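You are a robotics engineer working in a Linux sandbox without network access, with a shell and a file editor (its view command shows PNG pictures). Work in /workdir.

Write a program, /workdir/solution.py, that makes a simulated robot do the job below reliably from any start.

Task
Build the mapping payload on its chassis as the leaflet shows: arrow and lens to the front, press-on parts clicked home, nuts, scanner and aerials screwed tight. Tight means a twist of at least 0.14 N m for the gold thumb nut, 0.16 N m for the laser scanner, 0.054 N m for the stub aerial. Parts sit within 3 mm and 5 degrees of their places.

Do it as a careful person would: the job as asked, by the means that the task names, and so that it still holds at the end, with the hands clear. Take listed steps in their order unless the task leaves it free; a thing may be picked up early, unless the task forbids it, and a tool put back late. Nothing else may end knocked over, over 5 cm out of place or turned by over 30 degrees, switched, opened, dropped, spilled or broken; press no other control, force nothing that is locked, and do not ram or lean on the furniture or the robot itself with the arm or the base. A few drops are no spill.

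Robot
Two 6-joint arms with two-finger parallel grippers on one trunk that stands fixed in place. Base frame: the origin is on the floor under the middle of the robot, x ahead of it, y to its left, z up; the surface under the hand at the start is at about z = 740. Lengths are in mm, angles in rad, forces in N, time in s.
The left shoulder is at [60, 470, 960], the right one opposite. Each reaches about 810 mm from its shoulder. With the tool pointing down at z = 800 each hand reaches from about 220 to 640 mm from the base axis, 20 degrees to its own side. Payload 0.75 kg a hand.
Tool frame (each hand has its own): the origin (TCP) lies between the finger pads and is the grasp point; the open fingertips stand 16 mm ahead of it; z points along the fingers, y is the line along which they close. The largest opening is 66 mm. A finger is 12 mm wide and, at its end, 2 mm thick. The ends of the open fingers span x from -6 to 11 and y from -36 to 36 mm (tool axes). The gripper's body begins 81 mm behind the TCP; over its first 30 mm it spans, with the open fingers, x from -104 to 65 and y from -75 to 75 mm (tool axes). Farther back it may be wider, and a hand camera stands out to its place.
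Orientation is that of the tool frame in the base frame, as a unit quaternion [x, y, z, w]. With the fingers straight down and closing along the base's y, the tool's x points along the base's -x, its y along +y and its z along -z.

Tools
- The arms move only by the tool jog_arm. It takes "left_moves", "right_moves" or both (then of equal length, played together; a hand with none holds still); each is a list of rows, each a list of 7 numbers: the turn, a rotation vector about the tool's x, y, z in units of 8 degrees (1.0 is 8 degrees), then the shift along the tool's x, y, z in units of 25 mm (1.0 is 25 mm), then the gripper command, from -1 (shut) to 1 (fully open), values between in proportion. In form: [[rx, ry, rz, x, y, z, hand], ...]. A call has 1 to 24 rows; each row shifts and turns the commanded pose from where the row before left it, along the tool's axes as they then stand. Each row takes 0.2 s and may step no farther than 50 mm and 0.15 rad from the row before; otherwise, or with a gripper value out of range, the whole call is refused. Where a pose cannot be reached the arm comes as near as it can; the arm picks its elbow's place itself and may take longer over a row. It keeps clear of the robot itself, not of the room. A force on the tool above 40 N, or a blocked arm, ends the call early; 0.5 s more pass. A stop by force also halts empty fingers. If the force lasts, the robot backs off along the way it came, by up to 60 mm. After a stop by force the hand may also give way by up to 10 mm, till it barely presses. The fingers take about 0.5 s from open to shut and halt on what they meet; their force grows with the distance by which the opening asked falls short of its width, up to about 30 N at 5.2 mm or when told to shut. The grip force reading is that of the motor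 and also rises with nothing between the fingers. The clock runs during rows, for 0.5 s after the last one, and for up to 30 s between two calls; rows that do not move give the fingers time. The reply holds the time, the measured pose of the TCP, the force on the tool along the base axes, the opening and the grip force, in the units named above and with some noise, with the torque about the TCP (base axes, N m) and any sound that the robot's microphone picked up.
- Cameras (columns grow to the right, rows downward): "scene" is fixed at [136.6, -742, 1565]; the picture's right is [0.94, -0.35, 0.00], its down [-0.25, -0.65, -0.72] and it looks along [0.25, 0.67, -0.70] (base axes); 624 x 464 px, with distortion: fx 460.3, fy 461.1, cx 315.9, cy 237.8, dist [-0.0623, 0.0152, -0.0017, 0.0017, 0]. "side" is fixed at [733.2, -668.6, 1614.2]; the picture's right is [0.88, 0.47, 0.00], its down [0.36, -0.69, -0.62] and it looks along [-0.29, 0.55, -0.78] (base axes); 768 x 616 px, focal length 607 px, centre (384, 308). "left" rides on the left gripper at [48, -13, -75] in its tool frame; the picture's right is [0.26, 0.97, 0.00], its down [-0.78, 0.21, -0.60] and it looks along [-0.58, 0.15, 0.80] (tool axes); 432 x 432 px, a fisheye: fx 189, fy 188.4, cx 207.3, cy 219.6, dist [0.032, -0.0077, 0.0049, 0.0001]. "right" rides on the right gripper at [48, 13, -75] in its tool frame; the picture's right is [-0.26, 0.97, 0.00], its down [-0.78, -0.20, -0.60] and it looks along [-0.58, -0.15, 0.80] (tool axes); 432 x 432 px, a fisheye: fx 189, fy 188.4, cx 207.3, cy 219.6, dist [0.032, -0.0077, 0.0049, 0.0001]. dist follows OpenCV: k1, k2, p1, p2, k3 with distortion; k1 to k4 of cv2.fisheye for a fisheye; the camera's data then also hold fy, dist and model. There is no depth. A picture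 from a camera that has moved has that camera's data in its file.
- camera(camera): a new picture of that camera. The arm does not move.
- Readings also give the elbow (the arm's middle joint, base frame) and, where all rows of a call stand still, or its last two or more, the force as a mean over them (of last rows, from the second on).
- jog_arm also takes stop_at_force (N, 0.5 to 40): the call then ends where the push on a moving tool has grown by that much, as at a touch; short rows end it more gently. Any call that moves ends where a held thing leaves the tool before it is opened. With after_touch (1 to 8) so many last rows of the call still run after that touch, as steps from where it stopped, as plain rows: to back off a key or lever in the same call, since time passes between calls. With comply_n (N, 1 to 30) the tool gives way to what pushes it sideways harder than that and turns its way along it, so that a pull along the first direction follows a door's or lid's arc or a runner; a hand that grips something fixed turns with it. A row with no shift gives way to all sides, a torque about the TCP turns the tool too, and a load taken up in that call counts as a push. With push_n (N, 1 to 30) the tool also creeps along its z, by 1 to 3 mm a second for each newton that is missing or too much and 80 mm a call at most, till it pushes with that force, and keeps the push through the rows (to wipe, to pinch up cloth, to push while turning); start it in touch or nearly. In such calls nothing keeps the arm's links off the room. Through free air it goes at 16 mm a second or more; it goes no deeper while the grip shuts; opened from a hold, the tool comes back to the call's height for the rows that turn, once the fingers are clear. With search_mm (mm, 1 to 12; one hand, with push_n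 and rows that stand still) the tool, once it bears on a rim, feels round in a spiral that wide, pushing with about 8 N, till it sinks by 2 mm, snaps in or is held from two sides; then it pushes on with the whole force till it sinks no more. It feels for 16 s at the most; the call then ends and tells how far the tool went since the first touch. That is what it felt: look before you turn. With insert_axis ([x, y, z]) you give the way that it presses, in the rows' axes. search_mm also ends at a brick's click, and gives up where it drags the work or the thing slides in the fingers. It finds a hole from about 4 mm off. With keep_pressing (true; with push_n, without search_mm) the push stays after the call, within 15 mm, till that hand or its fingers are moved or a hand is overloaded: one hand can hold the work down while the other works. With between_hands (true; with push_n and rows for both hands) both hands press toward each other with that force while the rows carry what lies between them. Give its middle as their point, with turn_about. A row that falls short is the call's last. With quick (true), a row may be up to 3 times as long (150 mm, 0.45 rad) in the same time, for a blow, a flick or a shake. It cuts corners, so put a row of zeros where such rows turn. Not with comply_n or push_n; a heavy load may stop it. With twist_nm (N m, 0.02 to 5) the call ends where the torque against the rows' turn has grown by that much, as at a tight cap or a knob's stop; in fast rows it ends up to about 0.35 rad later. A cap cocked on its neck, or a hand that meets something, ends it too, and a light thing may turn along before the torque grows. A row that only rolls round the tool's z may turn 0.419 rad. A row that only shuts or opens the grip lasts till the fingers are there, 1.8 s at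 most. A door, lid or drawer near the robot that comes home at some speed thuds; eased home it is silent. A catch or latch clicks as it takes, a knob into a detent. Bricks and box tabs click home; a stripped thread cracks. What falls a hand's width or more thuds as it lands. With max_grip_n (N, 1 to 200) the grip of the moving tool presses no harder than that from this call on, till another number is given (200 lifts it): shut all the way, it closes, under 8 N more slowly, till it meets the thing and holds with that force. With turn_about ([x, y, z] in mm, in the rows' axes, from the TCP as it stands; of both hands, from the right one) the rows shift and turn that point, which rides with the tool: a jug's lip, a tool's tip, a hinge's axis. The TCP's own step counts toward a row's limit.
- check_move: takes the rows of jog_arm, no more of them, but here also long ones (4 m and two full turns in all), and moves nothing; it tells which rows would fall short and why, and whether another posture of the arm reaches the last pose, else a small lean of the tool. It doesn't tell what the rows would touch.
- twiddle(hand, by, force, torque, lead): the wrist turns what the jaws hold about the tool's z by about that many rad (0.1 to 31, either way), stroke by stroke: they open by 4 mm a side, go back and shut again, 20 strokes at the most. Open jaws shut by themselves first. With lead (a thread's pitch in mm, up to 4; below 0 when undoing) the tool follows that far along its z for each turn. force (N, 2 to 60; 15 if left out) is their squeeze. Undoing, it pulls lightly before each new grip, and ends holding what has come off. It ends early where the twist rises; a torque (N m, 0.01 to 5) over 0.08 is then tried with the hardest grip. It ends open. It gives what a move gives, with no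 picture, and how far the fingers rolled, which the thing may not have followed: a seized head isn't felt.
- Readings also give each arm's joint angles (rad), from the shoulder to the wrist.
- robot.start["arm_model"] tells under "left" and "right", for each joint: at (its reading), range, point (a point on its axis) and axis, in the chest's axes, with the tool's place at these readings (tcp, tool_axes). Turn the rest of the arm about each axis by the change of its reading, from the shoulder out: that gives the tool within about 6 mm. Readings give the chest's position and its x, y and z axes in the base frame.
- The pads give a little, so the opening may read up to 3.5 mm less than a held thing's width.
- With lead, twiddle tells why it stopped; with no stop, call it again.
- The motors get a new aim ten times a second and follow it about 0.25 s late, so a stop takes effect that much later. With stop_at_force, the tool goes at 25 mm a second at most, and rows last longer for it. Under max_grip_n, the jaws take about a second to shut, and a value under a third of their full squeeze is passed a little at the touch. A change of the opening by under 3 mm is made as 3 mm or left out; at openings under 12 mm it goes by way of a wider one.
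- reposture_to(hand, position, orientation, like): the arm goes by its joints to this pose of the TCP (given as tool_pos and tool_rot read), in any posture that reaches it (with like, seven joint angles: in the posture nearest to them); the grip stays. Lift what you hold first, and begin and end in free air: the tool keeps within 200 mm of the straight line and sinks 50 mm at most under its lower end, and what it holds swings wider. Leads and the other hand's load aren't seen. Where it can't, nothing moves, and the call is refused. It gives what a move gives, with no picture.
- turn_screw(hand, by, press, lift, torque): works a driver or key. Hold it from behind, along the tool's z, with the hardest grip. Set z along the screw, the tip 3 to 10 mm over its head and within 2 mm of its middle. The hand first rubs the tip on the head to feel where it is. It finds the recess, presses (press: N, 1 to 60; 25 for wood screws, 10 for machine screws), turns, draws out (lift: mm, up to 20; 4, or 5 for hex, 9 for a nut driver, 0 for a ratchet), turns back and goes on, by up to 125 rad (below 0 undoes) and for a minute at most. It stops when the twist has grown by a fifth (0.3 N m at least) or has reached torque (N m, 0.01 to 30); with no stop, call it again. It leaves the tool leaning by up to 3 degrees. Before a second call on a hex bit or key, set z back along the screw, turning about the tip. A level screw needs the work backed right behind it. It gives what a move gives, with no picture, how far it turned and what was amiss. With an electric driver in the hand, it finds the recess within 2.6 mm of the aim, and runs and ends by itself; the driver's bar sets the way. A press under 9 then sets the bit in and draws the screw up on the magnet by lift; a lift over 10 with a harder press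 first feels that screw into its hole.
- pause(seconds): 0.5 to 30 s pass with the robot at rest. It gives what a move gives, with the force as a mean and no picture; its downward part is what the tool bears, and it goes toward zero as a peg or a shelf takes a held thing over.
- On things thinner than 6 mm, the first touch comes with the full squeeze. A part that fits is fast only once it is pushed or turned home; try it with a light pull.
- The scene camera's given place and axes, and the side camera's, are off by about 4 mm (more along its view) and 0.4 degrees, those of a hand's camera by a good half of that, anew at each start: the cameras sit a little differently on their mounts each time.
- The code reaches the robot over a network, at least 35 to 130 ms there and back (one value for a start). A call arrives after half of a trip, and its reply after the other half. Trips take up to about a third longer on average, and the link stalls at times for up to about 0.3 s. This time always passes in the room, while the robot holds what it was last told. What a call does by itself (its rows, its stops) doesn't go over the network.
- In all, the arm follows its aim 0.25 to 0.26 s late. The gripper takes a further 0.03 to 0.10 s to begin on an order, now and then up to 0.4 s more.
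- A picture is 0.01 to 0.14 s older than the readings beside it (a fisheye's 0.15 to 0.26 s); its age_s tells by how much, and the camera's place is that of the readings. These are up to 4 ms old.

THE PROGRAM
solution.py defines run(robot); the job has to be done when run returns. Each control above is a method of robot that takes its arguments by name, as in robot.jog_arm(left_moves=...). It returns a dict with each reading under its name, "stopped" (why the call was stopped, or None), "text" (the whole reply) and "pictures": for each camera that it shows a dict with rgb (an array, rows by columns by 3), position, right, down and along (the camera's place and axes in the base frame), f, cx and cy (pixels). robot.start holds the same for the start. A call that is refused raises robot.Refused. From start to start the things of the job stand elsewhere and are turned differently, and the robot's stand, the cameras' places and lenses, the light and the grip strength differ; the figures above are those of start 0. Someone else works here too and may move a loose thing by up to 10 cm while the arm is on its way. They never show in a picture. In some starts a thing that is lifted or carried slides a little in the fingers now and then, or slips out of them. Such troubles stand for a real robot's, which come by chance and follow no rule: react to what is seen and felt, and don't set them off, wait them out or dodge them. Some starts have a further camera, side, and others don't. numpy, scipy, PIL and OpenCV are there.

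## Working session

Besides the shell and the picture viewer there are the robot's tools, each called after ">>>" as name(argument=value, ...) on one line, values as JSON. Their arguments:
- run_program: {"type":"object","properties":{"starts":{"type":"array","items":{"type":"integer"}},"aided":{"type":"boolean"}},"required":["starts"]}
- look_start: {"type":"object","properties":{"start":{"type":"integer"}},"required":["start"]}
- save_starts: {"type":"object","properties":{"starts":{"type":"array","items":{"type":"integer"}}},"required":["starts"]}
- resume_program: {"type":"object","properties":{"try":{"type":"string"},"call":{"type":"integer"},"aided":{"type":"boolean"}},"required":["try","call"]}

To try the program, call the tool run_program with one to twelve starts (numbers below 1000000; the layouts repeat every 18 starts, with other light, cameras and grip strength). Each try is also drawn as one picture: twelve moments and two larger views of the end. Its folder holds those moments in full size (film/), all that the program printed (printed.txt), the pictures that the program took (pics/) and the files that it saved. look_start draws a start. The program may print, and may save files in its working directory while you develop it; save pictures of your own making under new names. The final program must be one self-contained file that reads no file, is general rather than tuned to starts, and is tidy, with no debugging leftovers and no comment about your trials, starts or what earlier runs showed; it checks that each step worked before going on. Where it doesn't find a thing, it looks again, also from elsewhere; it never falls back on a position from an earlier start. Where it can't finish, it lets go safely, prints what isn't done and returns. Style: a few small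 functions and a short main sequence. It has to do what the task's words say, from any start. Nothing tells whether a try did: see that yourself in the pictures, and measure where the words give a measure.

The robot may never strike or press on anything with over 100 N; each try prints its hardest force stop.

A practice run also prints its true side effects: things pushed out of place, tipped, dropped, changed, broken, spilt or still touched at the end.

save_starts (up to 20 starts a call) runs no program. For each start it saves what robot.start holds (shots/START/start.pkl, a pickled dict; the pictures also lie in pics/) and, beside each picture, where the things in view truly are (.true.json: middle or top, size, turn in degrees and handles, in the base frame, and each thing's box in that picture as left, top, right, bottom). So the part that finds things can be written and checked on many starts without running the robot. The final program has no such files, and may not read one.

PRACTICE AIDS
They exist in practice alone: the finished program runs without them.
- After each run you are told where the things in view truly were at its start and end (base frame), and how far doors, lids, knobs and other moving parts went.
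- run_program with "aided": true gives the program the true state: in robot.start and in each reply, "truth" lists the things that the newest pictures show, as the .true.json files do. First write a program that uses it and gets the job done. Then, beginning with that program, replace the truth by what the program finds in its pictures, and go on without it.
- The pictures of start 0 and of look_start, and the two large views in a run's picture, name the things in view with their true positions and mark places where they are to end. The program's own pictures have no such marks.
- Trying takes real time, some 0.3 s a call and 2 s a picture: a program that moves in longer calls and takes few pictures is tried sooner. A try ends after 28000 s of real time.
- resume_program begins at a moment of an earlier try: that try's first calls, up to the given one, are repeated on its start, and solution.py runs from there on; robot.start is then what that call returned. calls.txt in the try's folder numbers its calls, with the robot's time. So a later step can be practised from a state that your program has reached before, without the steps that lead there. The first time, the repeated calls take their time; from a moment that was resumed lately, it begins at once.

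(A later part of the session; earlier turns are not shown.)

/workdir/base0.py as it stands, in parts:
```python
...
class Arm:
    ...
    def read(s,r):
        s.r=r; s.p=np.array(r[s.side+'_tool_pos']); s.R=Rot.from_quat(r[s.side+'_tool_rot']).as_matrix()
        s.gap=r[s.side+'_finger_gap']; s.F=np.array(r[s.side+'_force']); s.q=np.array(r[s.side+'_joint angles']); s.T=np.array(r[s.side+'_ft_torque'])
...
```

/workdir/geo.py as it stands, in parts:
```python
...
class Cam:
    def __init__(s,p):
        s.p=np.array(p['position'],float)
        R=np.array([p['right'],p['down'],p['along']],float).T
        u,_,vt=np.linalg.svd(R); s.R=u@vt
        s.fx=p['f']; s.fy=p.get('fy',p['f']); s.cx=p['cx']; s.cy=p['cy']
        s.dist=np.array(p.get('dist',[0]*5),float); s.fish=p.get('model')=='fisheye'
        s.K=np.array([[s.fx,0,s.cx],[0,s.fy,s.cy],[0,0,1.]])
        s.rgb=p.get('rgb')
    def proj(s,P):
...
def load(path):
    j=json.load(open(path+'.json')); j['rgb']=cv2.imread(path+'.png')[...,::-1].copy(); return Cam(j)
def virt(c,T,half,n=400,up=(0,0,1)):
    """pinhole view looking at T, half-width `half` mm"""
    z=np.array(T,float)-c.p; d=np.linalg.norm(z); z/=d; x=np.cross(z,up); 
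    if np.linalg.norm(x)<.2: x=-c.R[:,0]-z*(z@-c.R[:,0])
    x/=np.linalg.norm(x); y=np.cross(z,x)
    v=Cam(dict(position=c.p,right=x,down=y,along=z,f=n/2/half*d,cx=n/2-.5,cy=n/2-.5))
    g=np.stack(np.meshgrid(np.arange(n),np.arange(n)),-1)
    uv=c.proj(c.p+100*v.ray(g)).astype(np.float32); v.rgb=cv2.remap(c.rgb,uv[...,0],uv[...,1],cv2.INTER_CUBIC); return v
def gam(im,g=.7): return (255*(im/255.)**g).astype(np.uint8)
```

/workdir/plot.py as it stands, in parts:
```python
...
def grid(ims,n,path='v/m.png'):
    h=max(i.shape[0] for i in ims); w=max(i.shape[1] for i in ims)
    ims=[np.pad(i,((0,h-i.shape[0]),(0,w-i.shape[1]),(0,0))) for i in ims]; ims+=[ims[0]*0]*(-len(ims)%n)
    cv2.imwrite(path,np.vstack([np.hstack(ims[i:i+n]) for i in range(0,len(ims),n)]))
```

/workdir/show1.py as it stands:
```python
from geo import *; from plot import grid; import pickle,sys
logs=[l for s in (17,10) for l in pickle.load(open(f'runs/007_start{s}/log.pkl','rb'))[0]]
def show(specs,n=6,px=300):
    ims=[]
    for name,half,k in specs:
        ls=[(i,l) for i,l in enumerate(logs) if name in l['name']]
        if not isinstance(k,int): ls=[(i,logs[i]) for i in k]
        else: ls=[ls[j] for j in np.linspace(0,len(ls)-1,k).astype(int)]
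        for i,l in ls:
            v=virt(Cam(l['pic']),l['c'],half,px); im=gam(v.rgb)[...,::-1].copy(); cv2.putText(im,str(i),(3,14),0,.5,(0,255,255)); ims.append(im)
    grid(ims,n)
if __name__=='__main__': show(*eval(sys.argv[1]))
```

View /workdir/v/m.png

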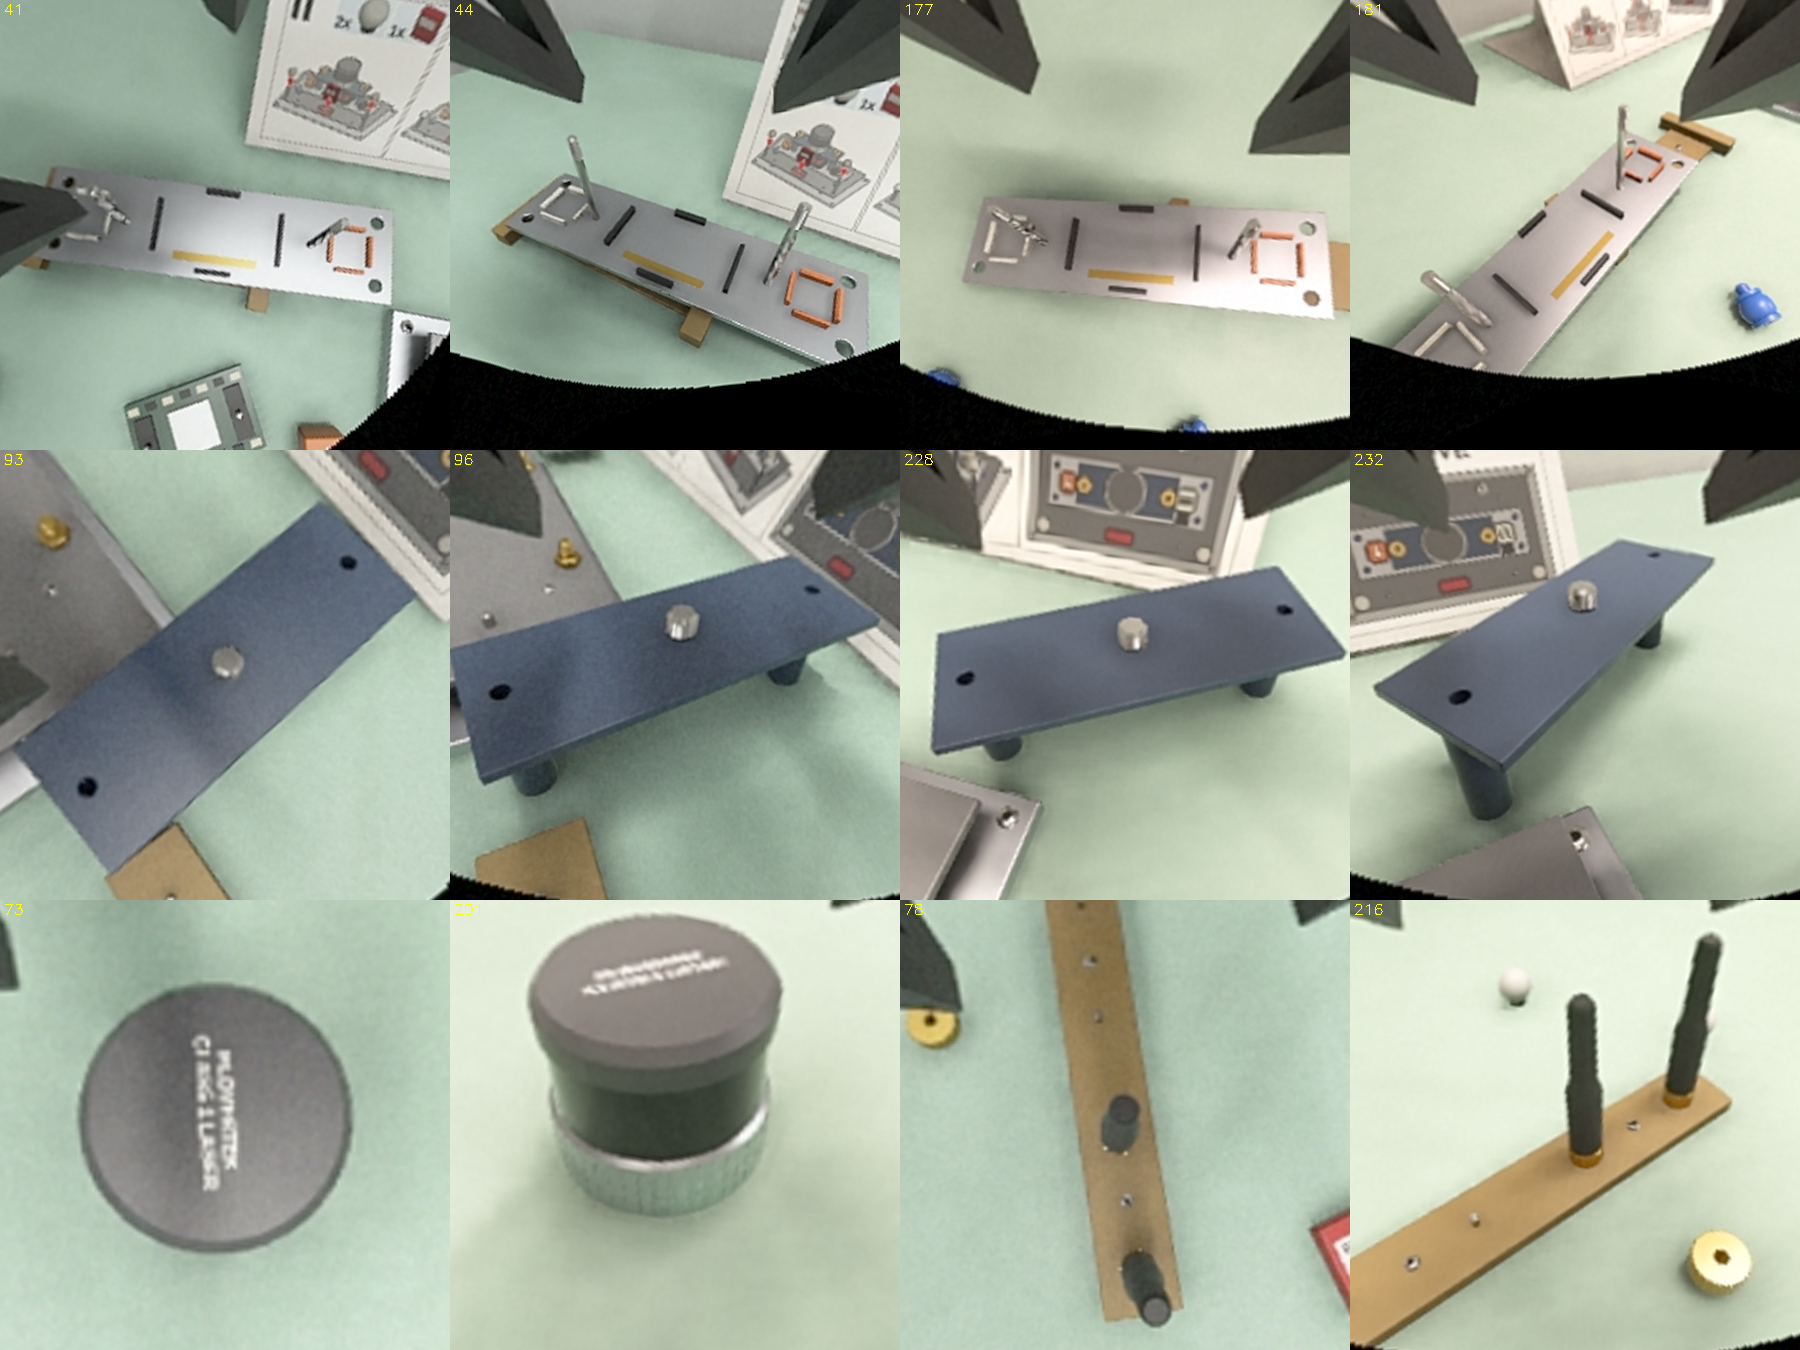

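```bash
cd /workdir; python3 - <<'E'
from show1 import *
print([(i,l['side'][0],l['c'][1]) for i,l in enumerate(logs) if 'chassis' in l['name']])
ims=[]
for i in [i for i,l in enumerate(logs) if 'chassis' in l['name']][3::17][:4]:
    l=logs[i]; C=np.array([554,-50 if i<129 else 0,766]); v=virt(Cam(l['pic']),C,175,900); im=gam(v.rgb)[150:750,:,::-1].copy(); cv2.putText(im,str(i),(3,14),0,.5,(0,255,255)); ims.append(im)
grid(ims,2)
E
```

```text
[(0, 'l', np.float64(-80.0)), (1, 'l', np.float64(-51.0)), (2, 'l', np.float64(-49.0)), (3, 'l', np.float64(-20.0)), (4, 'l', np.float64(-20.0)), (5, 'l', np.float64(-20.0)), (6, 'l', np.float64(-20.0)), (7, 'l', np.float64(-20.0)), (8, 'l', np.float64(-20.0)), (9, 'l', np.float64(40.0)), (10, 'l', np.float64(40.0)), (11, 'l', np.float64(40.0)), (12, 'l', np.float64(40.0)), (13, 'l', np.float64(40.0)), (14, 'l', np.float64(40.0)), (99, 'r', np.float64(-140.0)), (100, 'r', np.float64(-140.0)), (101, 'r', np.float64(-140.0)), (102, 'r', np.float64(-140.0)), (103, 'r', np.float64(-140.0)), (104, 'r', np.float64(-140.0)), (105, 'r', np.float64(-80.0)), (106, 'r', np.float64(-80.0)), (107, 'r', np.float64(-80.0)), (108, 'r', np.float64(-80.0)), (109, 'r', np.float64(-80.0)), (110, 'r', np.float64(-80.0)), (111, 'r', np.float64(-51.0)), (112, 'r', np.float64(-51.0)), (113, 'r', np.float64(-51.0)), (114, 'r', np.float64(-51.0)), (115, 'r', np.float64(-51.0)), (116, 'r', np.float64(-51.0)), (117, 'r', np.float64(-49.0)), (118, 'r', np.float64(-49.0)), (119, 'r', np.float64(-49.0)), (120, 'r', np.float64(-49.0)), (121, 'r', np.float64(-49.0)), (122, 'r', np.float64(-49.0)), (123, 'r', np.float64(-20.0)), (124, 'r', np.float64(-20.0)), (125, 'r', np.float64(-20.0)), (126, 'r', np.float64(-20.0)), (127, 'r', np.float64(-20.0)), (128, 'r', np.float64(-20.0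)), (129, 'l', np.float64(-30.0)), (130, 'l', np.float64(-30.0)), (131, 'l', np.float64(-30.0)), (132, 'l', np.float64(-30.0)), (133, 'l', np.float64(-30.0)), (134, 'l', np.float64(-1.0)), (135, 'l', np.float64(-1.0)), (136, 'l', np.float64(-1.0)), (137, 'l', np.float64(-1.0)), (138, 'l', np.float64(-1.0)), (139, 'l', np.float64(-1.0)), (140, 'l', np.float64(1.0)), (141, 'l', np.float64(1.0)), (142, 'l', np.float64(1.0)), (143, 'l', np.float64(1.0)), (144, 'l', np.float64(1.0)), (145, 'l', np.float64(1.0)), (146, 'l', np.float64(30.0)), (147, 'l', np.float64(30.0)), (148, 'l', np.float64(30.0)), (149, 'l', np.float64(30.0)), (150, 'l', np.float64(30.0)), (151, 'l', np.float64(30.0)), (152, 'l', np.float64(90.0)), (153, 'l', np.float64(90.0)), (154, 'l', np.float64(90.0)), (155, 'l', np.float64(90.0)), (156, 'l', np.float64(90.0)), (157, 'l', np.float64(90.0)), (233, 'r', np.float64(-90.0)), (234, 'r', np.float64(-90.0)), (235, 'r', np.float64(-90.0)), (236, 'r', np.float64(-90.0)), (237, 'r', np.float64(-90.0)), (238, 'r', np.float64(-90.0)), (244, 'r', np.float64(-30.0)), (245, 'r', np.float64(-30.0)), (246, 'r', np.float64(-30.0)), (247, 'r', np.float64(-30.0)), (248, 'r', np.float64(-30.0)), (249, 'r', np.float64(-30.0)), (250, 'r', np.float64(-1.0)), (251, 'r', np.float64(-1.0)), (252, 'r', np.float64(-1.0)), (253, 'r', np.float64(-1.0)), (254, 'r', np.float64(-1.0)), (255, 'r', np.float64(-1.0)), (256, 'r', np.float64(1.0)), (257, 'r', np.float64(1.0)), (258, 'r', np.float64(1.0)), (259, 'r', np.float64(1.0)), (260, 'r', np.float64(1.0)), (261, 'r', np.float64(1.0)), (262, 'r', np.float64(30.0)), (263, 'r', np.float64(30.0)), (264, 'r', np.float64(30.0)), (265, 'r', np.float64(30.0)), (266, 'r', np.float64(30.0))]
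```

View /workdir/v/m.png

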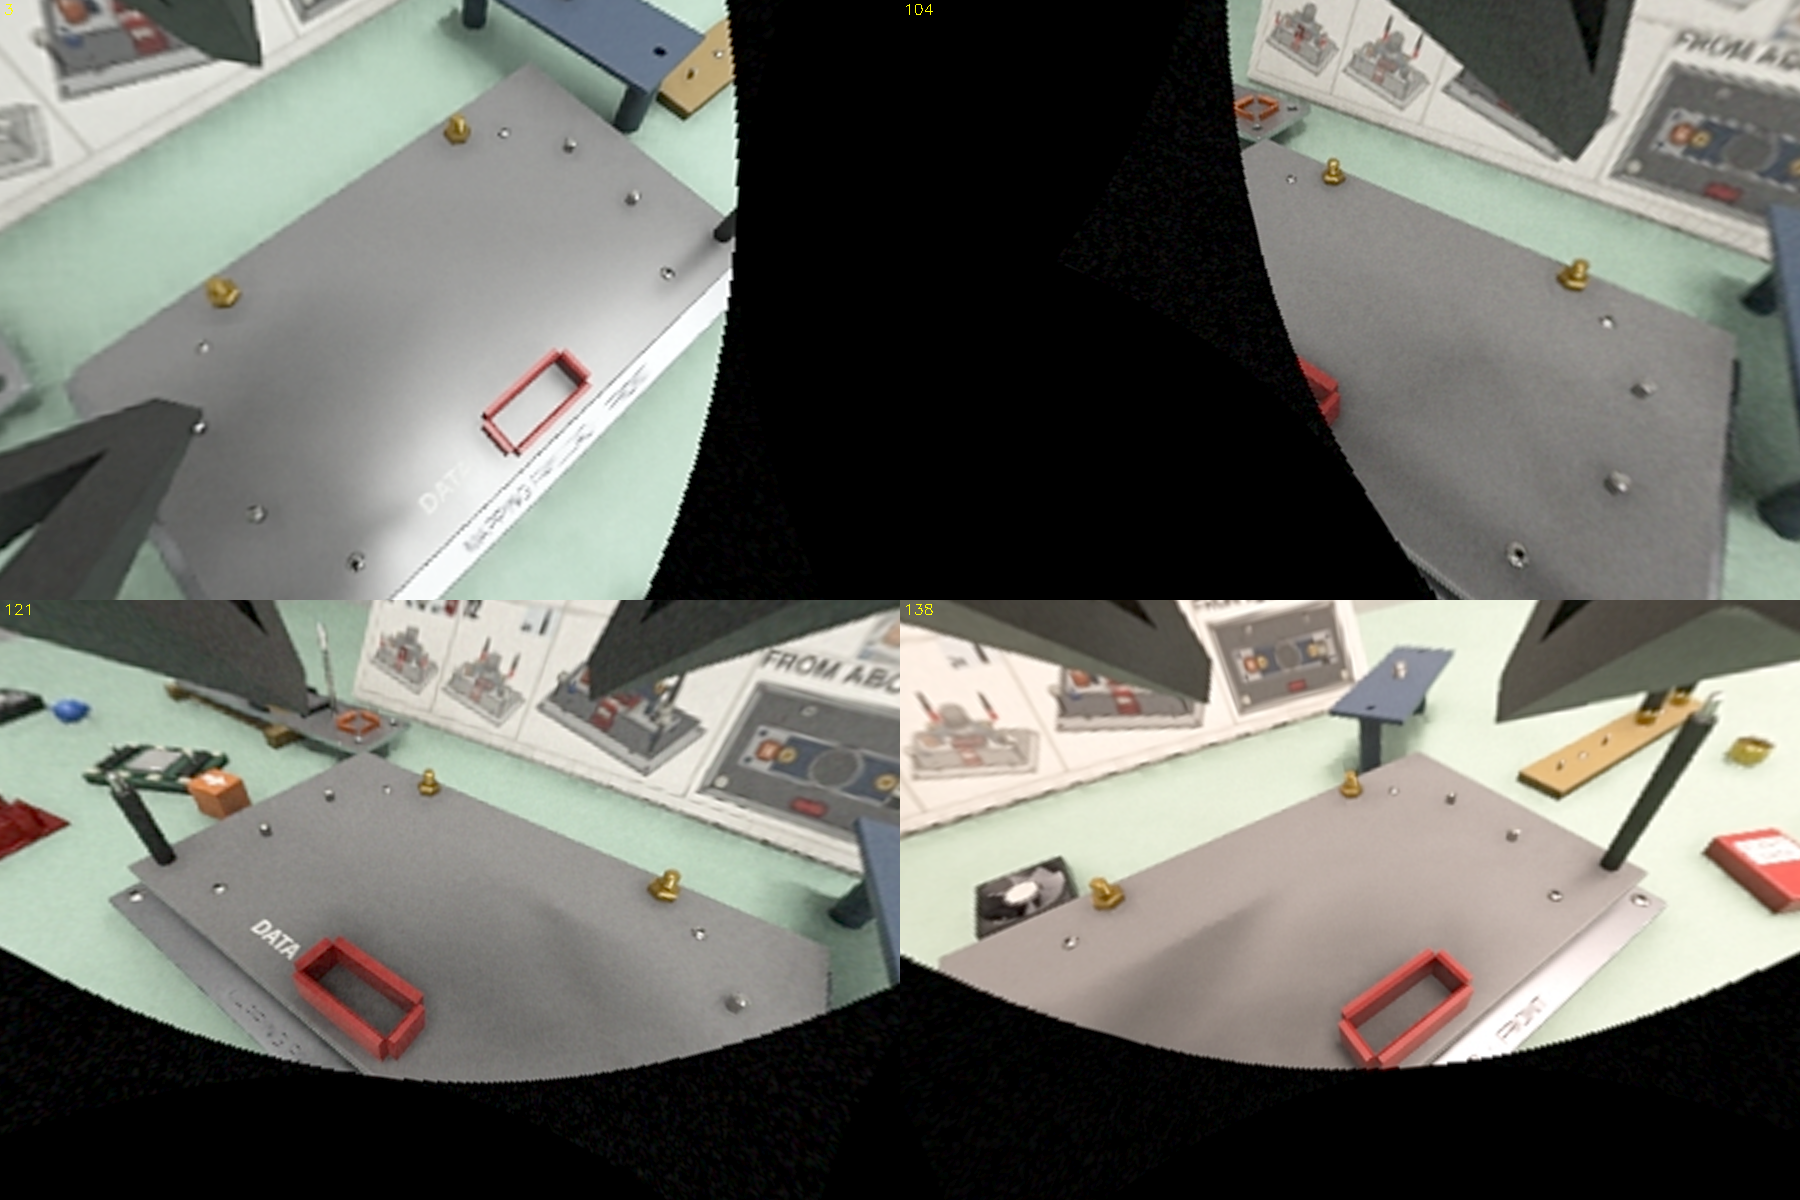

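```bash
cd /workdir
python3 - <<'E'
from show1 import *
ims=[]
S=3
for i in (3,134,250):
    l=logs[i]; C=np.array([554,-50 if i<129 else 0,766]); c=Cam(l['pic'])
    X,Y=np.meshgrid(np.arange(100,-100,-1/S),np.arange(150,-150,-1/S),indexing='ij')
    uv=c.proj(C+np.stack([X,Y,X*0],-1)).astype(np.float32)
    im=gam(cv2.remap(c.rgb,uv[...,0],uv[...,1],cv2.INTER_CUBIC))[...,::-1].copy(); ims.append(im)
c=load('shots/3/pics/000_side'); C=np.array([554,0,766]); uv=c.proj(C+np.stack([X,Y,X*0],-1)).astype(np.float32); ims.append(gam(cv2.remap(c.rgb,uv[...,0],uv[...,1],cv2.INTER_CUBIC))[...,::-1].copy())
for im in ims:
    for x in range(-100,101,50): im[min((100-x)*S,599),::3]=(0,255,255)
    for y in range(-150,151,50): im[::3,min((150-y)*S,899)]=(0,255,255)
grid(ims,2)
E
```

```text
(no output)
```

View /workdir/v/m.png

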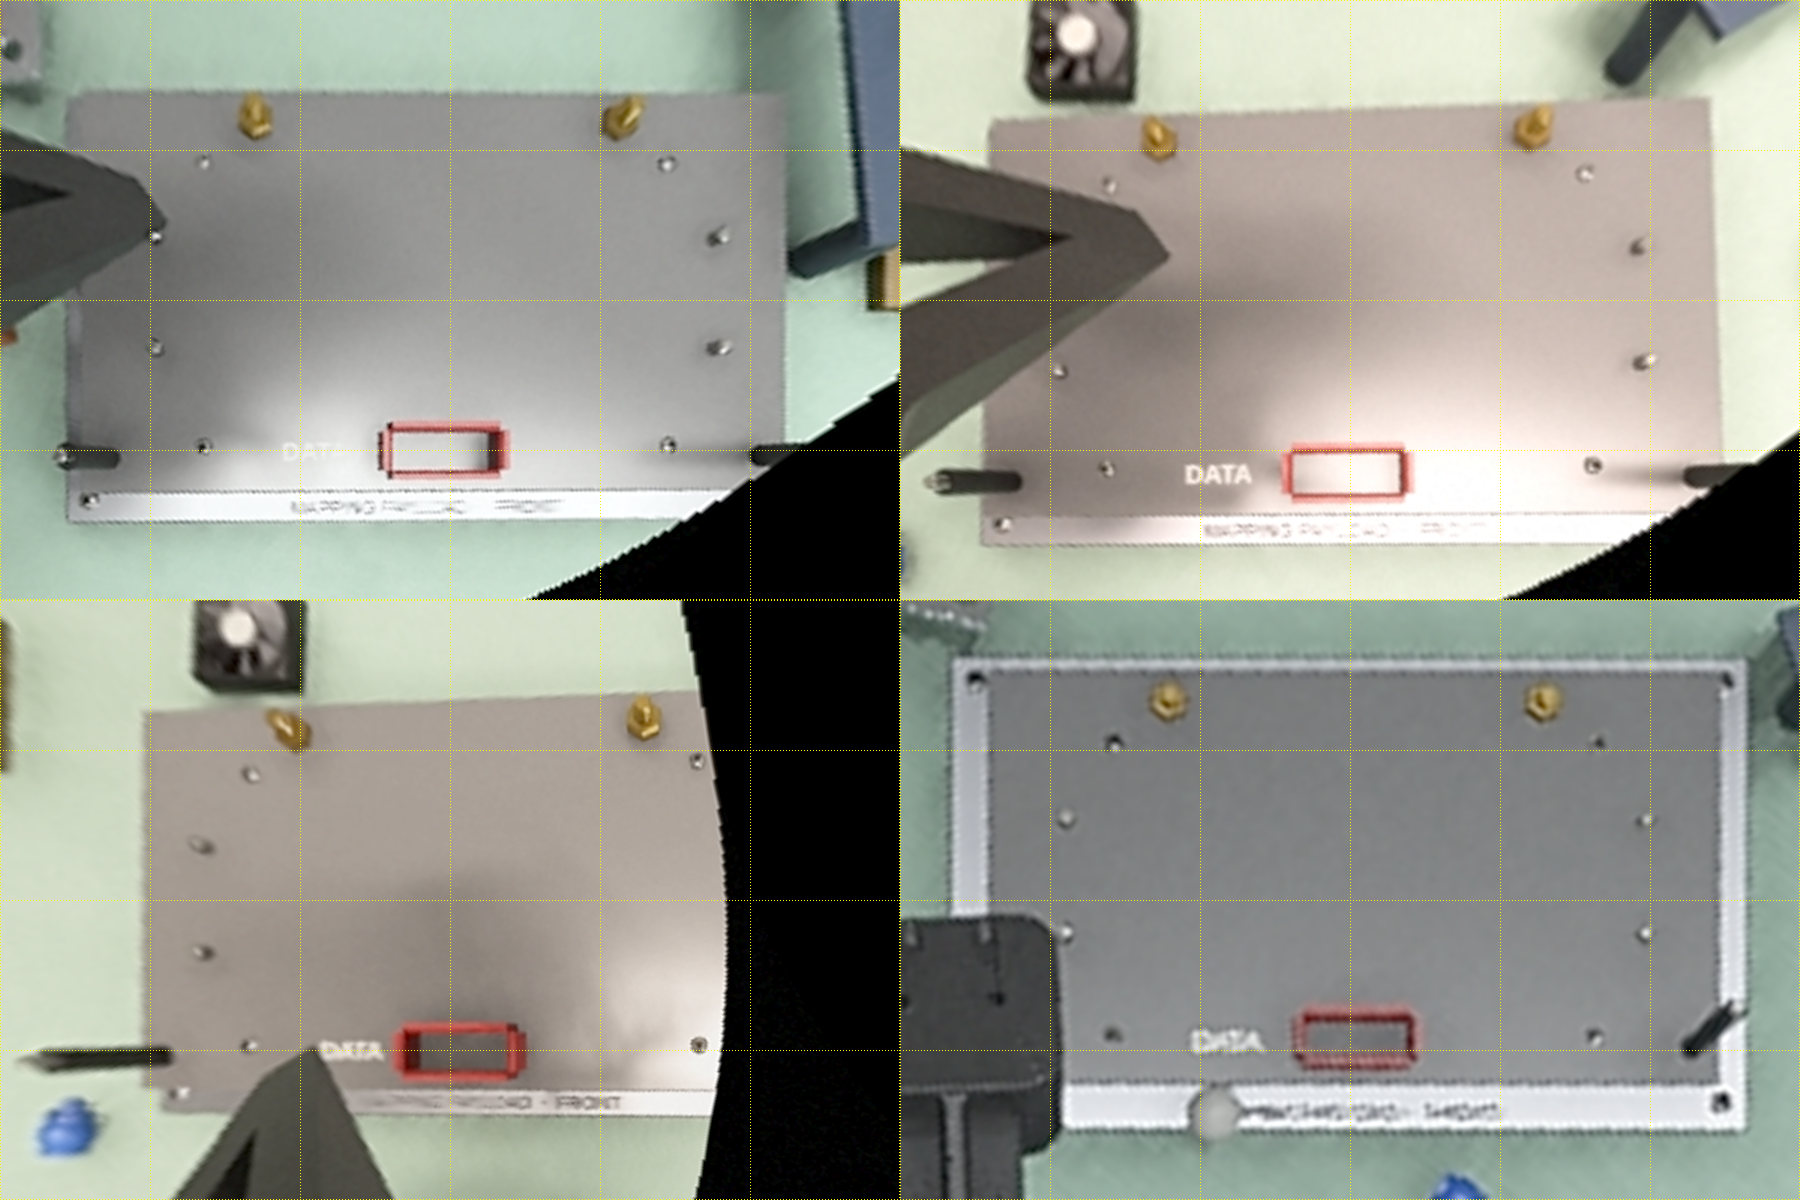

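```bash
mkdir -p /workdir/src; cd /workdir; cat > src/a_geometry.py <<'E'
import itertools

import cv2
import numpy as np
from scipy.spatial import ConvexHull
from scipy.spatial.transform import Rotation

cv2.setNumThreads(1)

# ----------------------------------------------------------------------------
# Rigid motions: poses are 4 x 4 matrices in mm, small motions are (shift, turn)
# ----------------------------------------------------------------------------

UP = np.array([0.0, 0.0, 1.0])
TABLE_Z = 740.0


def shift(x=0.0, y=0.0, z=0.0):
    pose = np.eye(4)
    pose[:3, 3] = x, y, z
    return pose


def turn(axis, degrees):
    i, j = {"x": (1, 2), "y": (2, 0), "z": (0, 1)}[axis]
    pose = np.eye(4)
    pose[i, i] = pose[j, j] = np.cos(np.radians(degrees))
    pose[j, i] = np.sin(np.radians(degrees))
    pose[i, j] = -pose[j, i]
    return pose


def inverse(pose):
    out = np.eye(4)
    out[:3, :3] = pose[:3, :3].T
    out[:3, 3] = -pose[:3, 3] @ pose[:3, :3]
    return out


def carry(pose, points):
    return np.asarray(points) @ pose[:3, :3].T + pose[:3, 3]


def motion(step):
    pose = shift(*step[:3])
    pose[:3, :3] = cv2.Rodrigues(np.array(step[3:], float))[0]
    return pose


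def nudged(pose, step):
    """The pose shifted, and turned about its own origin, along the base axes."""
    out = motion(step)
    out[:3, :3] = out[:3, :3] @ pose[:3, :3]
    out[:3, 3] += pose[:3, 3]
    return out


def difference(start, end):
    """The step that nudges start into end."""
    spin = Rotation.from_matrix(end[:3, :3] @ start[:3, :3].T).as_rotvec()
    return np.r_[end[:3, 3] - start[:3, 3], spin]


def norm(vectors):
    return np.linalg.norm(vectors, axis=-1)


def unit(vectors):
    return vectors / (norm(vectors)[..., None] + 1e-12)


def heading(vector):
    return np.degrees(np.arctan2(vector[1], vector[0]))


def wrapped(degrees, period=360.0):
    return (degrees + period / 2) % period - period / 2


# ----------------------------------------------------------------------------
# Shapes: every thing is a union of convex solids
# ----------------------------------------------------------------------------

class Solid:
    """The convex hull of some points, with a paint (red, green, blue, gloss)."""

    def __init__(self, points, paint):
        self.points, self.paint = np.array(points, float), np.array(paint, float)
        hull = ConvexHull(self.points)
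        _, first, face = np.unique(hull.equations.round(4) + 0.0, axis=0, return_index=True, return_inverse=True)
        self.planes = hull.equations[first]
        i, k = np.nonzero(face[:, None] < face[hull.neighbors])
        self.edges = np.stack([hull.simplices[i, (k + 1) % 3], hull.simplices[i, (k + 2) % 3]], 1)
        self.sides = hull.equations[np.stack([i, hull.neighbors[i, k]], 1), :3]
        self.centre = (self.points.min(0) + self.points.max(0)) / 2
        self.radius = norm(self.points - self.centre).max()

    def at(self, pose):
        return Solid(carry(pose, self.points), self.paint)


def span(size):
    return size if isinstance(size, tuple) else (-size / 2, size / 2)


def box(x, y, z, paint):
    """Each measure is a (from, to) pair, or a length about zero."""
    return Solid(list(itertools.product(span(x), span(y), span(z))), paint)


def ring(radius, count, x=0.0, y=0.0):
    angles = np.arange(count) * 2 * np.pi / count
    return np.c_[x + radius * np.cos(angles), y + radius * np.sin(angles)]


def lathe(profile, paint, x=0.0, y=0.0, count=20):
    """A solid of revolution about z from (radius, height) pairs."""
    return Solid([(*p, z) for radius, z in profile for p in ring(radius, count, x, y)], paint)


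def rod(diameter, z, paint, x=0.0, y=0.0, count=16):
    return lathe([(diameter / 2, z[0]), (diameter / 2, z[1])], paint, x, y, count)


def ball(diameter, z, paint):
    angles = np.radians(np.arange(-80, 81, 20))
    return lathe([(0.503 * diameter * np.cos(a), z + 0.503 * diameter * np.sin(a)) for a in angles], paint)


def mark(outline, z, paint):
    """A flat convex figure printed on a level face."""
    return Solid([(*p, z + 0.05) for p in outline] + [(*np.mean(outline, 0), z - 0.5)], paint)


def oblong(x, y):
    return list(itertools.product(span(x), span(y)))


class Shape:
    def __init__(self, *groups):
        self.solids = [s for group in groups for s in (group if isinstance(group, list) else [group])]
        self.points = np.vstack([s.points for s in self.solids])
        starts = np.cumsum([0] + [len(s.points) for s in self.solids])
        self.edges = np.vstack([s.edges + start for s, start in zip(self.solids, starts)])
        self.sides = np.vstack([s.sides for s in self.solids])
        self.owner = np.concatenate([[i] * len(s.edges) for i, s in enumerate(self.solids)])
        self.sharp = (self.sides[:, 0] * self.sides[:, 1]).sum(1) < 0.77
        self.centres = np.array([s.centre for s in self.solids])
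        self.radii = np.array([s.radius for s in self.solids])
        self.paints = np.array([s.paint for s in self.solids])
        self.low, self.high = self.points.min(0), self.points.max(0)
        self.centre = (self.low + self.high) / 2
        self.radius = norm(self.points - self.centre).max()

    def cast(self, eye, rays):
        """For each ray from eye: the distance to the first face, its solid and its normal."""
        depth, solid, normal = np.full(len(rays), np.inf), np.full(len(rays), -1), np.zeros((len(rays), 3))
        offsets = self.centres - eye
        reach = (offsets ** 2).sum(1) - self.radii ** 2
        passes = rays @ offsets.T > np.where(reach > 0, np.sqrt(np.abs(reach)), -np.inf)
        for i in np.flatnonzero(passes.any(0)):
            chosen, planes = np.flatnonzero(passes[:, i]), self.solids[i].planes
            rate = rays[chosen] @ planes[:, :3].T + 1e-12
            cross = -(planes[:, :3] @ eye + planes[:, 3]) / rate
            entries = np.where(rate < 0, cross, -np.inf)
            face, entry = entries.argmax(1), entries.max(1)
            hit = (entry > 0) & (entry < np.where(rate > 0, cross, np.inf).min(1)) & (entry < depth[chosen])
            chosen = chosen[hit]
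            depth[chosen], solid[chosen], normal[chosen] = entry[hit], i, planes[face[hit], :3]
        return depth, solid, normal

    def outline(self, eye, spacing):
        """Points on the creases and rims that face eye, spacing rad apart: their edges and places on them."""
        a, b = self.points[self.edges[:, 0]], self.points[self.edges[:, 1]]
        facing = np.einsum("ijk,ik->ij", self.sides, eye - a) > 0
        shown = np.flatnonzero((facing[:, 0] != facing[:, 1]) | (facing[:, 0] & self.sharp))
        lengths = norm(unit(a[shown] - eye) - unit(b[shown] - eye)) / spacing
        ends = np.cumsum(lengths)
        ticks = np.arange(0.5, ends[-1])
        index = np.searchsorted(ends, ticks)
        return shown[index], (ends[index] - ticks) / lengths[index]


E
cat > src/c_camera.py <<'E'
# ----------------------------------------------------------------------------
# Pictures, and how the edges of known shapes are found in them
# ----------------------------------------------------------------------------

class Picture:
    def __init__(self, data):
        self.pose = shift(*data["position"])
        self.pose[:3, :3] = Rotation.from_matrix(np.c_[data["right"], data["down"], data["along"]]).as_matrix()
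        self.focal = np.array([data["f"], data.get("fy", data["f"])], float)
        self.middle = np.array([data["cx"], data["cy"]], float)
        self.dist = np.array(data.get("dist", [0] * 5), float)
        self.fisheye = data.get("model") == "fisheye"
        self.rgb = self.balanced(np.asarray(data["rgb"], np.float32))
        self.smooth = cv2.GaussianBlur(self.rgb, (0, 0), 0.6)

    @staticmethod
    def balanced(rgb):
        """The picture scaled so that the table has its usual green."""
        coarse = cv2.resize(rgb, None, fx=0.25, fy=0.25, interpolation=cv2.INTER_AREA).reshape(-1, 3)
        coarse = coarse[coarse[:, 1] > 50]
        green = (2 * coarse[:, 1] - coarse[:, 0] - coarse[:, 2]) / coarse[:, 1] if len(coarse) else np.zeros(0)
        if len(green) < 50 or np.percentile(green, 97) < 0.08:
            return rgb
        table = np.median(coarse[green > 0.7 * np.percentile(green, 97)], 0)
        return rgb * (np.array(TABLE[:3]) / table).astype(np.float32)

    def project(self, points):
        """Pixels of points given in the base frame."""
        x, y, z = np.moveaxis((points - self.pose[:3, 3]) @ self.pose[:3, :3], -1, 0)
        if self.fisheye:
            radius = np.hypot(x, y) + 1e-9
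            angle = np.arctan2(radius, z)
            scale = angle * np.polyval([*self.dist[::-1], 1], angle ** 2) / radius
            return np.stack([x * scale, y * scale], -1) * self.focal + self.middle
        z = np.maximum(z, 0.5 * np.hypot(x, y) + 1e-6)
        return self.distorted(x / z, y / z) * self.focal + self.middle

    def distorted(self, x, y):
        k1, k2, p1, p2, k3 = self.dist
        r2 = x * x + y * y
        gain = np.polyval([k3, k2, k1, 1], r2)
        return np.stack([x * gain + 2 * p1 * x * y + p2 * (r2 + 2 * x * x),
                         y * gain + 2 * p2 * x * y + p1 * (r2 + 2 * y * y)], -1)

    def rays(self, pixels):
        """Unit directions of pixels in the base frame."""
        seen = (np.asarray(pixels, float) - self.middle) / self.focal
        if self.fisheye:
            radius = angle = norm(seen) + 1e-9
            for _ in range(6):
                angle = radius / np.polyval([*self.dist[::-1], 1], angle ** 2)
            local = np.concatenate([seen * (np.sin(angle) / radius)[..., None], np.cos(angle)[..., None]], -1)
        else:
            ideal = seen.copy()
            for _ in range(6):
                ideal += seen - self.distorted(ideal[..., 0], ideal[..., 1])
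            local = unit(np.concatenate([ideal, np.ones_like(ideal[..., :1])], -1))
        return local @ self.pose[:3, :3].T

    def shows(self, pixels, margin=3):
        size = np.array(self.rgb.shape[1::-1]) - 1
        inside = ((pixels > margin) & (pixels < size - margin)).all(-1)
        return inside & (norm(pixels - self.middle) < 216 - margin) if self.fisheye else inside

    def colours(self, pixels, image=None):
        """Colours at pixels given as an array of rows by columns by 2."""
        image = self.smooth if image is None else image
        return cv2.remap(image, pixels.astype(np.float32), None, cv2.INTER_LINEAR, borderMode=cv2.BORDER_REPLICATE)


def cast(scene, eye, rays):
    """What rays meet among (shape, pose) pairs: distance, index in scene (-1: table), solid, normal, paint."""
    depth = np.where(rays[:, 2] < -1e-3, (TABLE_Z - 1 - eye[2]) / np.minimum(rays[:, 2], -1e-3), 1e6)
    thing, solid = np.full(len(rays), -1), np.full(len(rays), -1)
    normal, paint = np.tile(UP, (len(rays), 1)), np.tile(np.array(TABLE, float), (len(rays), 1))
    spot = eye + rays * depth[:, None]
    paint[(spot[:, 0] > 900) | (spot[:, 0] < 170) | (np.abs(spot[:, 1]) > 640) | (depth > 1e5)] = ANYTHING
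    for i, (shape, pose) in enumerate(scene):
        offset = carry(pose, shape.centre) - eye
        reach = offset @ offset - shape.radius ** 2
        chosen = np.flatnonzero(rays @ offset > (np.sqrt(reach) if reach > 0 else -np.inf))
        if len(chosen):
            found, index, face = shape.cast(carry(inverse(pose), eye), rays[chosen] @ pose[:3, :3])
            hit = found < depth[chosen]
            chosen = chosen[hit]
            depth[chosen], thing[chosen], solid[chosen] = found[hit], i, index[hit]
            normal[chosen], paint[chosen] = face[hit] @ pose[:3, :3].T, shape.paints[index[hit]]
    return depth, thing, solid, normal, paint


def lit(paint, normal):
    """The colour that a paint takes on a face under light from above."""
    return paint[..., :3] * (0.68 + 0.32 * normal[..., 2:])


class Edges:
    """The edges that one thing of a scene should show in a picture."""

    def __init__(self, picture, scene, index, most=350):
        shape, pose = scene[index]
        self.picture, eye, pixel = picture, picture.pose[:3, 3], 1 / picture.focal[0]
        edge, along = shape.outline(carry(inverse(pose), eye), 1.5 * pixel)
        a, b = shape.points[shape.edges[edge, 0]], shape.points[shape.edges[edge, 1]]
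        self.edge, self.along, self.points, self.tangents = edge, along, a + (b - a) * along[:, None], unit(b - a)
        self.keep(picture.shows(picture.project(carry(pose, self.points))))
        self.keep(thinned(len(self.points), 3 * most))
        sight = carry(pose, self.points) - eye
        across = unit(np.cross(self.tangents @ pose[:3, :3].T, sight)) * 0.35 * pixel
        rays = unit(np.vstack([unit(sight) + across, unit(sight) - across]))
        depth, thing, solid, normal, paint = (x.reshape(2, -1, *x.shape[1:]) for x in cast(scene, eye, rays))
        slack = 2 + 4 * pixel * norm(sight)
        own = (thing == index) & (solid == shape.owner[self.edge]) & (np.abs(depth - norm(sight)) < slack)
        alike = (paint[0] == paint[1]).all(1) & ((normal[0] * normal[1]).sum(1) > 0.85)
        self.sides = lit(paint, normal).swapaxes(0, 1)
        self.gloss = paint[..., 3].T * np.where(thing >= 0, 1.3 - 0.3 * normal[..., 2], 1).T
        self.keep(own.any(0) & (depth > norm(sight) - slack).all(0) & ~alike)
        self.keep(thinned(len(self.points), most))

    def keep(self, chosen):
        for name, value in vars(self).items():
            if isinstance(value, np.ndarray):
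                setattr(self, name, value[chosen])

    def placed(self, pose):
        """Base points, pixels, normals in the picture, and pixels across the edge for each mm of shift."""
        points, eye = carry(pose, self.points), self.picture.pose[:3, 3]
        tangents = self.tangents @ pose[:3, :3].T
        across = unit(np.cross(tangents, points - eye))
        pixels, ahead, aside = self.picture.project(points + 0.1 * np.stack([0 * across, tangents, across]))
        normals = unit((ahead - pixels)[:, ::-1] * [1, -1])
        gain = ((aside - pixels) * normals).sum(1, keepdims=True) * 10
        return points, pixels, normals * np.sign(gain), across * np.abs(gain)

    def likeness(self, steps):
        """How well colour steps (points by anything by 3) suit the paints on the two sides, from 0 to 1."""
        spread = self.sides * self.gloss[..., None]
        expected = self.sides[:, 0] - self.sides[:, 1]
        floor = 6 + 0.1 * norm(expected) + 60 * (self.gloss.max(1) >= 1)
        metric = np.linalg.inv(spread.swapaxes(1, 2) @ spread + floor[:, None, None] ** 2 * np.eye(3))
        pull = metric @ expected[..., None]
        square, mixed = ((steps @ metric) * steps).sum(-1), (steps @ pull)[..., 0]
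        scale = np.clip(mixed / (square + 1e-9), 0.8, 2.5)
        misfit = scale ** 2 * square - 2 * scale * mixed + (expected * pull[..., 0]).sum(1, keepdims=True)
        power = (steps ** 2).sum(-1)
        return power / (power + 20 ** 2) / (1 + misfit / 5) ** 2

    def search(self, pixels, normals, reach):
        """Up to four edges of the picture near each point: their offsets in pixels and their likeness."""
        offsets = np.arange(-reach - 1, reach + 1.1, 0.5)
        line = pixels[:, None] + offsets[:, None] * normals[:, None]
        aside = 0.8 * normals[:, None, ::-1] * [1, -1]
        profile = sum(self.picture.colours(line + k * aside) for k in (-1, 0, 1)) / 3
        steps = 3 * (profile[:, 2:] - profile[:, :-2])
        size = norm(steps)
        before, here, after = size[:, :-2], size[:, 1:-1], size[:, 2:]
        weight = self.likeness(steps[:, 1:-1]) * ((here > before) & (here >= after))
        place = offsets[2:-2] + 0.25 * (after - before) / np.maximum(2 * here - before - after, 1e-3)
        best = np.argsort(-weight / (1 + (offsets[2:-2] / reach) ** 2), 1)[:, :4]
        weight = np.take_along_axis(weight, best, 1)
        return np.where(weight > 0, np.take_along_axis(place, best, 1), 0), weight


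def thinned(count, most):
    return np.linspace(0, count - 1, min(count, most)).astype(int)


def matched(places, weights, expected, width):
    """The likeliest offset of each edge point and the trust in it, given a spread of width pixels."""
    odds = weights * np.exp(-0.5 * ((places - expected[:, None]) / width) ** 2)
    total = odds.sum(1)
    return (odds * places).sum(1) / (total + 1e-12), total / (total + 0.25)


E
cat > dev.py <<'E'
"""Loads the source parts into one namespace for offline work."""
import os,glob,pickle,json,sys,time
os.environ['OMP_NUM_THREADS']=os.environ['OPENBLAS_NUM_THREADS']='1'
for _f in sorted(glob.glob('/workdir/src/[a-y]_*.py')): exec(compile(open(_f).read(),_f,'exec'))
np.set_printoptions(precision=2,suppress=True,linewidth=200)
from plot import grid,panel
def overlay(pic,items,T,half,n=400,raw=False,label=''):
    """items: list of (points in base, colour)"""
    eye=pic.pose[:3,3]; z=np.array(T,float)-eye; d=norm(z); z/=d; x=np.cross(z,UP)
    if norm(x)<.2: x=-pic.pose[:3,0]-z*(z@-pic.pose[:3,0])
    x=unit(x); y=np.cross(z,x); f=n/2/half*d
    g=(np.stack(np.meshgrid(np.arange(n),np.arange(n)),-1)-n/2+.5)/f
    uv=pic.project(eye+100*(z+g[...,:1]*x+g[...,1:]*y)).astype(np.float32)
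    im=cv2.remap(pic.rgb,uv,None,cv2.INTER_CUBIC); im=(255*np.clip(im/255,0,1)**.75).astype(np.uint8)[...,::-1].copy()
    for P,col in items:
        if not len(P): continue
        q=(np.asarray(P)-eye)@np.c_[x,y,z]; q=q[q[:,2]>1]; u=q[:,:2]/q[:,2:]*f+n/2-.5
        for a in u[np.abs(u).max(1)<5000]: cv2.circle(im,(int(round(a[0]*16)),int(round(a[1]*16))),12,col,-1,cv2.LINE_AA,4)
    cv2.putText(im,str(label),(3,14),0,.45,(0,255,255)); return im
def raw(pic,items=(),k=2,label=''):
    im=cv2.resize((255*np.clip(pic.rgb/255,0,1)**.75).astype(np.uint8)[...,::-1].copy(),None,fx=k,fy=k,interpolation=cv2.INTER_CUBIC)
    for P,col in items:
        if len(P):
            for a in (pic.project(np.asarray(P))+.5)*k-.5: cv2.circle(im,(int(round(a[0]*16)),int(round(a[1]*16))),12,col,-1,cv2.LINE_AA,4)
    cv2.putText(im,str(label),(3,14),0,.45,(0,255,255)); return im
E
cat > src/b_parts.py <<'E'
TABLE = (150, 185, 160, 0.2)
ANYTHING = (120, 120, 120, 1.0)
E
python3 - <<'E'
from dev import *
logs=[l for s in (17,10) for l in pickle.load(open(f'runs/007_start{s}/log.pkl','rb'))[0]]
# cluster the colours round each kind of part
for name,half in [('damper',12),('motion',12),('camera',20),('nut',10),('board',25),('sink',22),('fan',18),('drive',18),('bridge',30),('scanner',25),('deck',60),('aerial',20),('chassis',50)]:
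    px=[]
    for l in [l for l in logs if name in l['name']][::2]:
        p=Picture(l['pic']); g=np.random.default_rng(0).uniform(-half,half,(40,40,3))*[1,1,.3]+l['c']; px.append(p.colours(p.project(g)).reshape(-1,3))
    px=np.vstack(px); _,lab,c=cv2.kmeans(px,6,None,(3,20,.5),2,cv2.KMEANS_PP_CENTERS); n=np.bincount(lab[:,0])
    print(name,*[f"{tuple(c[i].round().astype(int).tolist())}{100*n[i]//n.sum()}%" for i in np.argsort(-n)])
E
```

```text
damper (95, 121, 111)22% (131, 163, 145)20% (44, 78, 148)18% (170, 207, 183)17% (39, 61, 91)12% (68, 107, 190)9%
motion (108, 69, 42)28% (190, 111, 67)20% (171, 198, 173)17% (128, 134, 111)15% (223, 146, 100)10% (240, 235, 216)7%
camera (125, 151, 129)22% (203, 218, 202)20% (90, 109, 92)16% (165, 185, 166)15% (40, 44, 39)13% (229, 252, 247)10%
nut (122, 149, 123)24% (101, 96, 44)20% (178, 208, 174)20% (203, 190, 96)15% (153, 136, 63)14% (58, 49, 18)5%
board (68, 85, 72)23% (41, 52, 44)23% (107, 127, 110)14% (192, 208, 193)13% (146, 169, 149)13% (224, 239, 228)12%
sink (46, 5, 5)36% (82, 19, 18)26% (128, 34, 32)15% (176, 209, 186)8% (196, 59, 57)7% (119, 122, 104)5%
fan (34, 36, 35)27% (14, 15, 14)25% (57, 60, 58)22% (129, 148, 132)9% (85, 92, 87)7% (189, 195, 181)6%
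drive (165, 58, 53)25% (161, 91, 84)17% (163, 173, 159)16% (113, 46, 39)16% (199, 206, 197)12% (127, 138, 122)12%
bridge (46, 58, 69)39% (63, 76, 85)27% (76, 91, 100)21% (145, 176, 155)5% (110, 131, 116)5% (212, 223, 220)0%
scanner (79, 84, 81)37% (56, 62, 58)18% (103, 114, 106)16% (135, 152, 140)13% (30, 39, 32)10% (188, 223, 203)3%
deck (162, 192, 170)33% (134, 156, 139)25% (103, 112, 104)20% (211, 222, 213)12% (57, 58, 50)5% (271, 278, 278)2%
aerial (101, 89, 57)25% (119, 146, 124)19% (37, 40, 32)19% (131, 120, 78)14% (149, 183, 159)12% (197, 238, 221)9%
chassis (121, 126, 120)31% (101, 104, 99)30% (83, 84, 80)20% (144, 152, 144)8% (187, 205, 201)4% (56, 40, 37)4%
```

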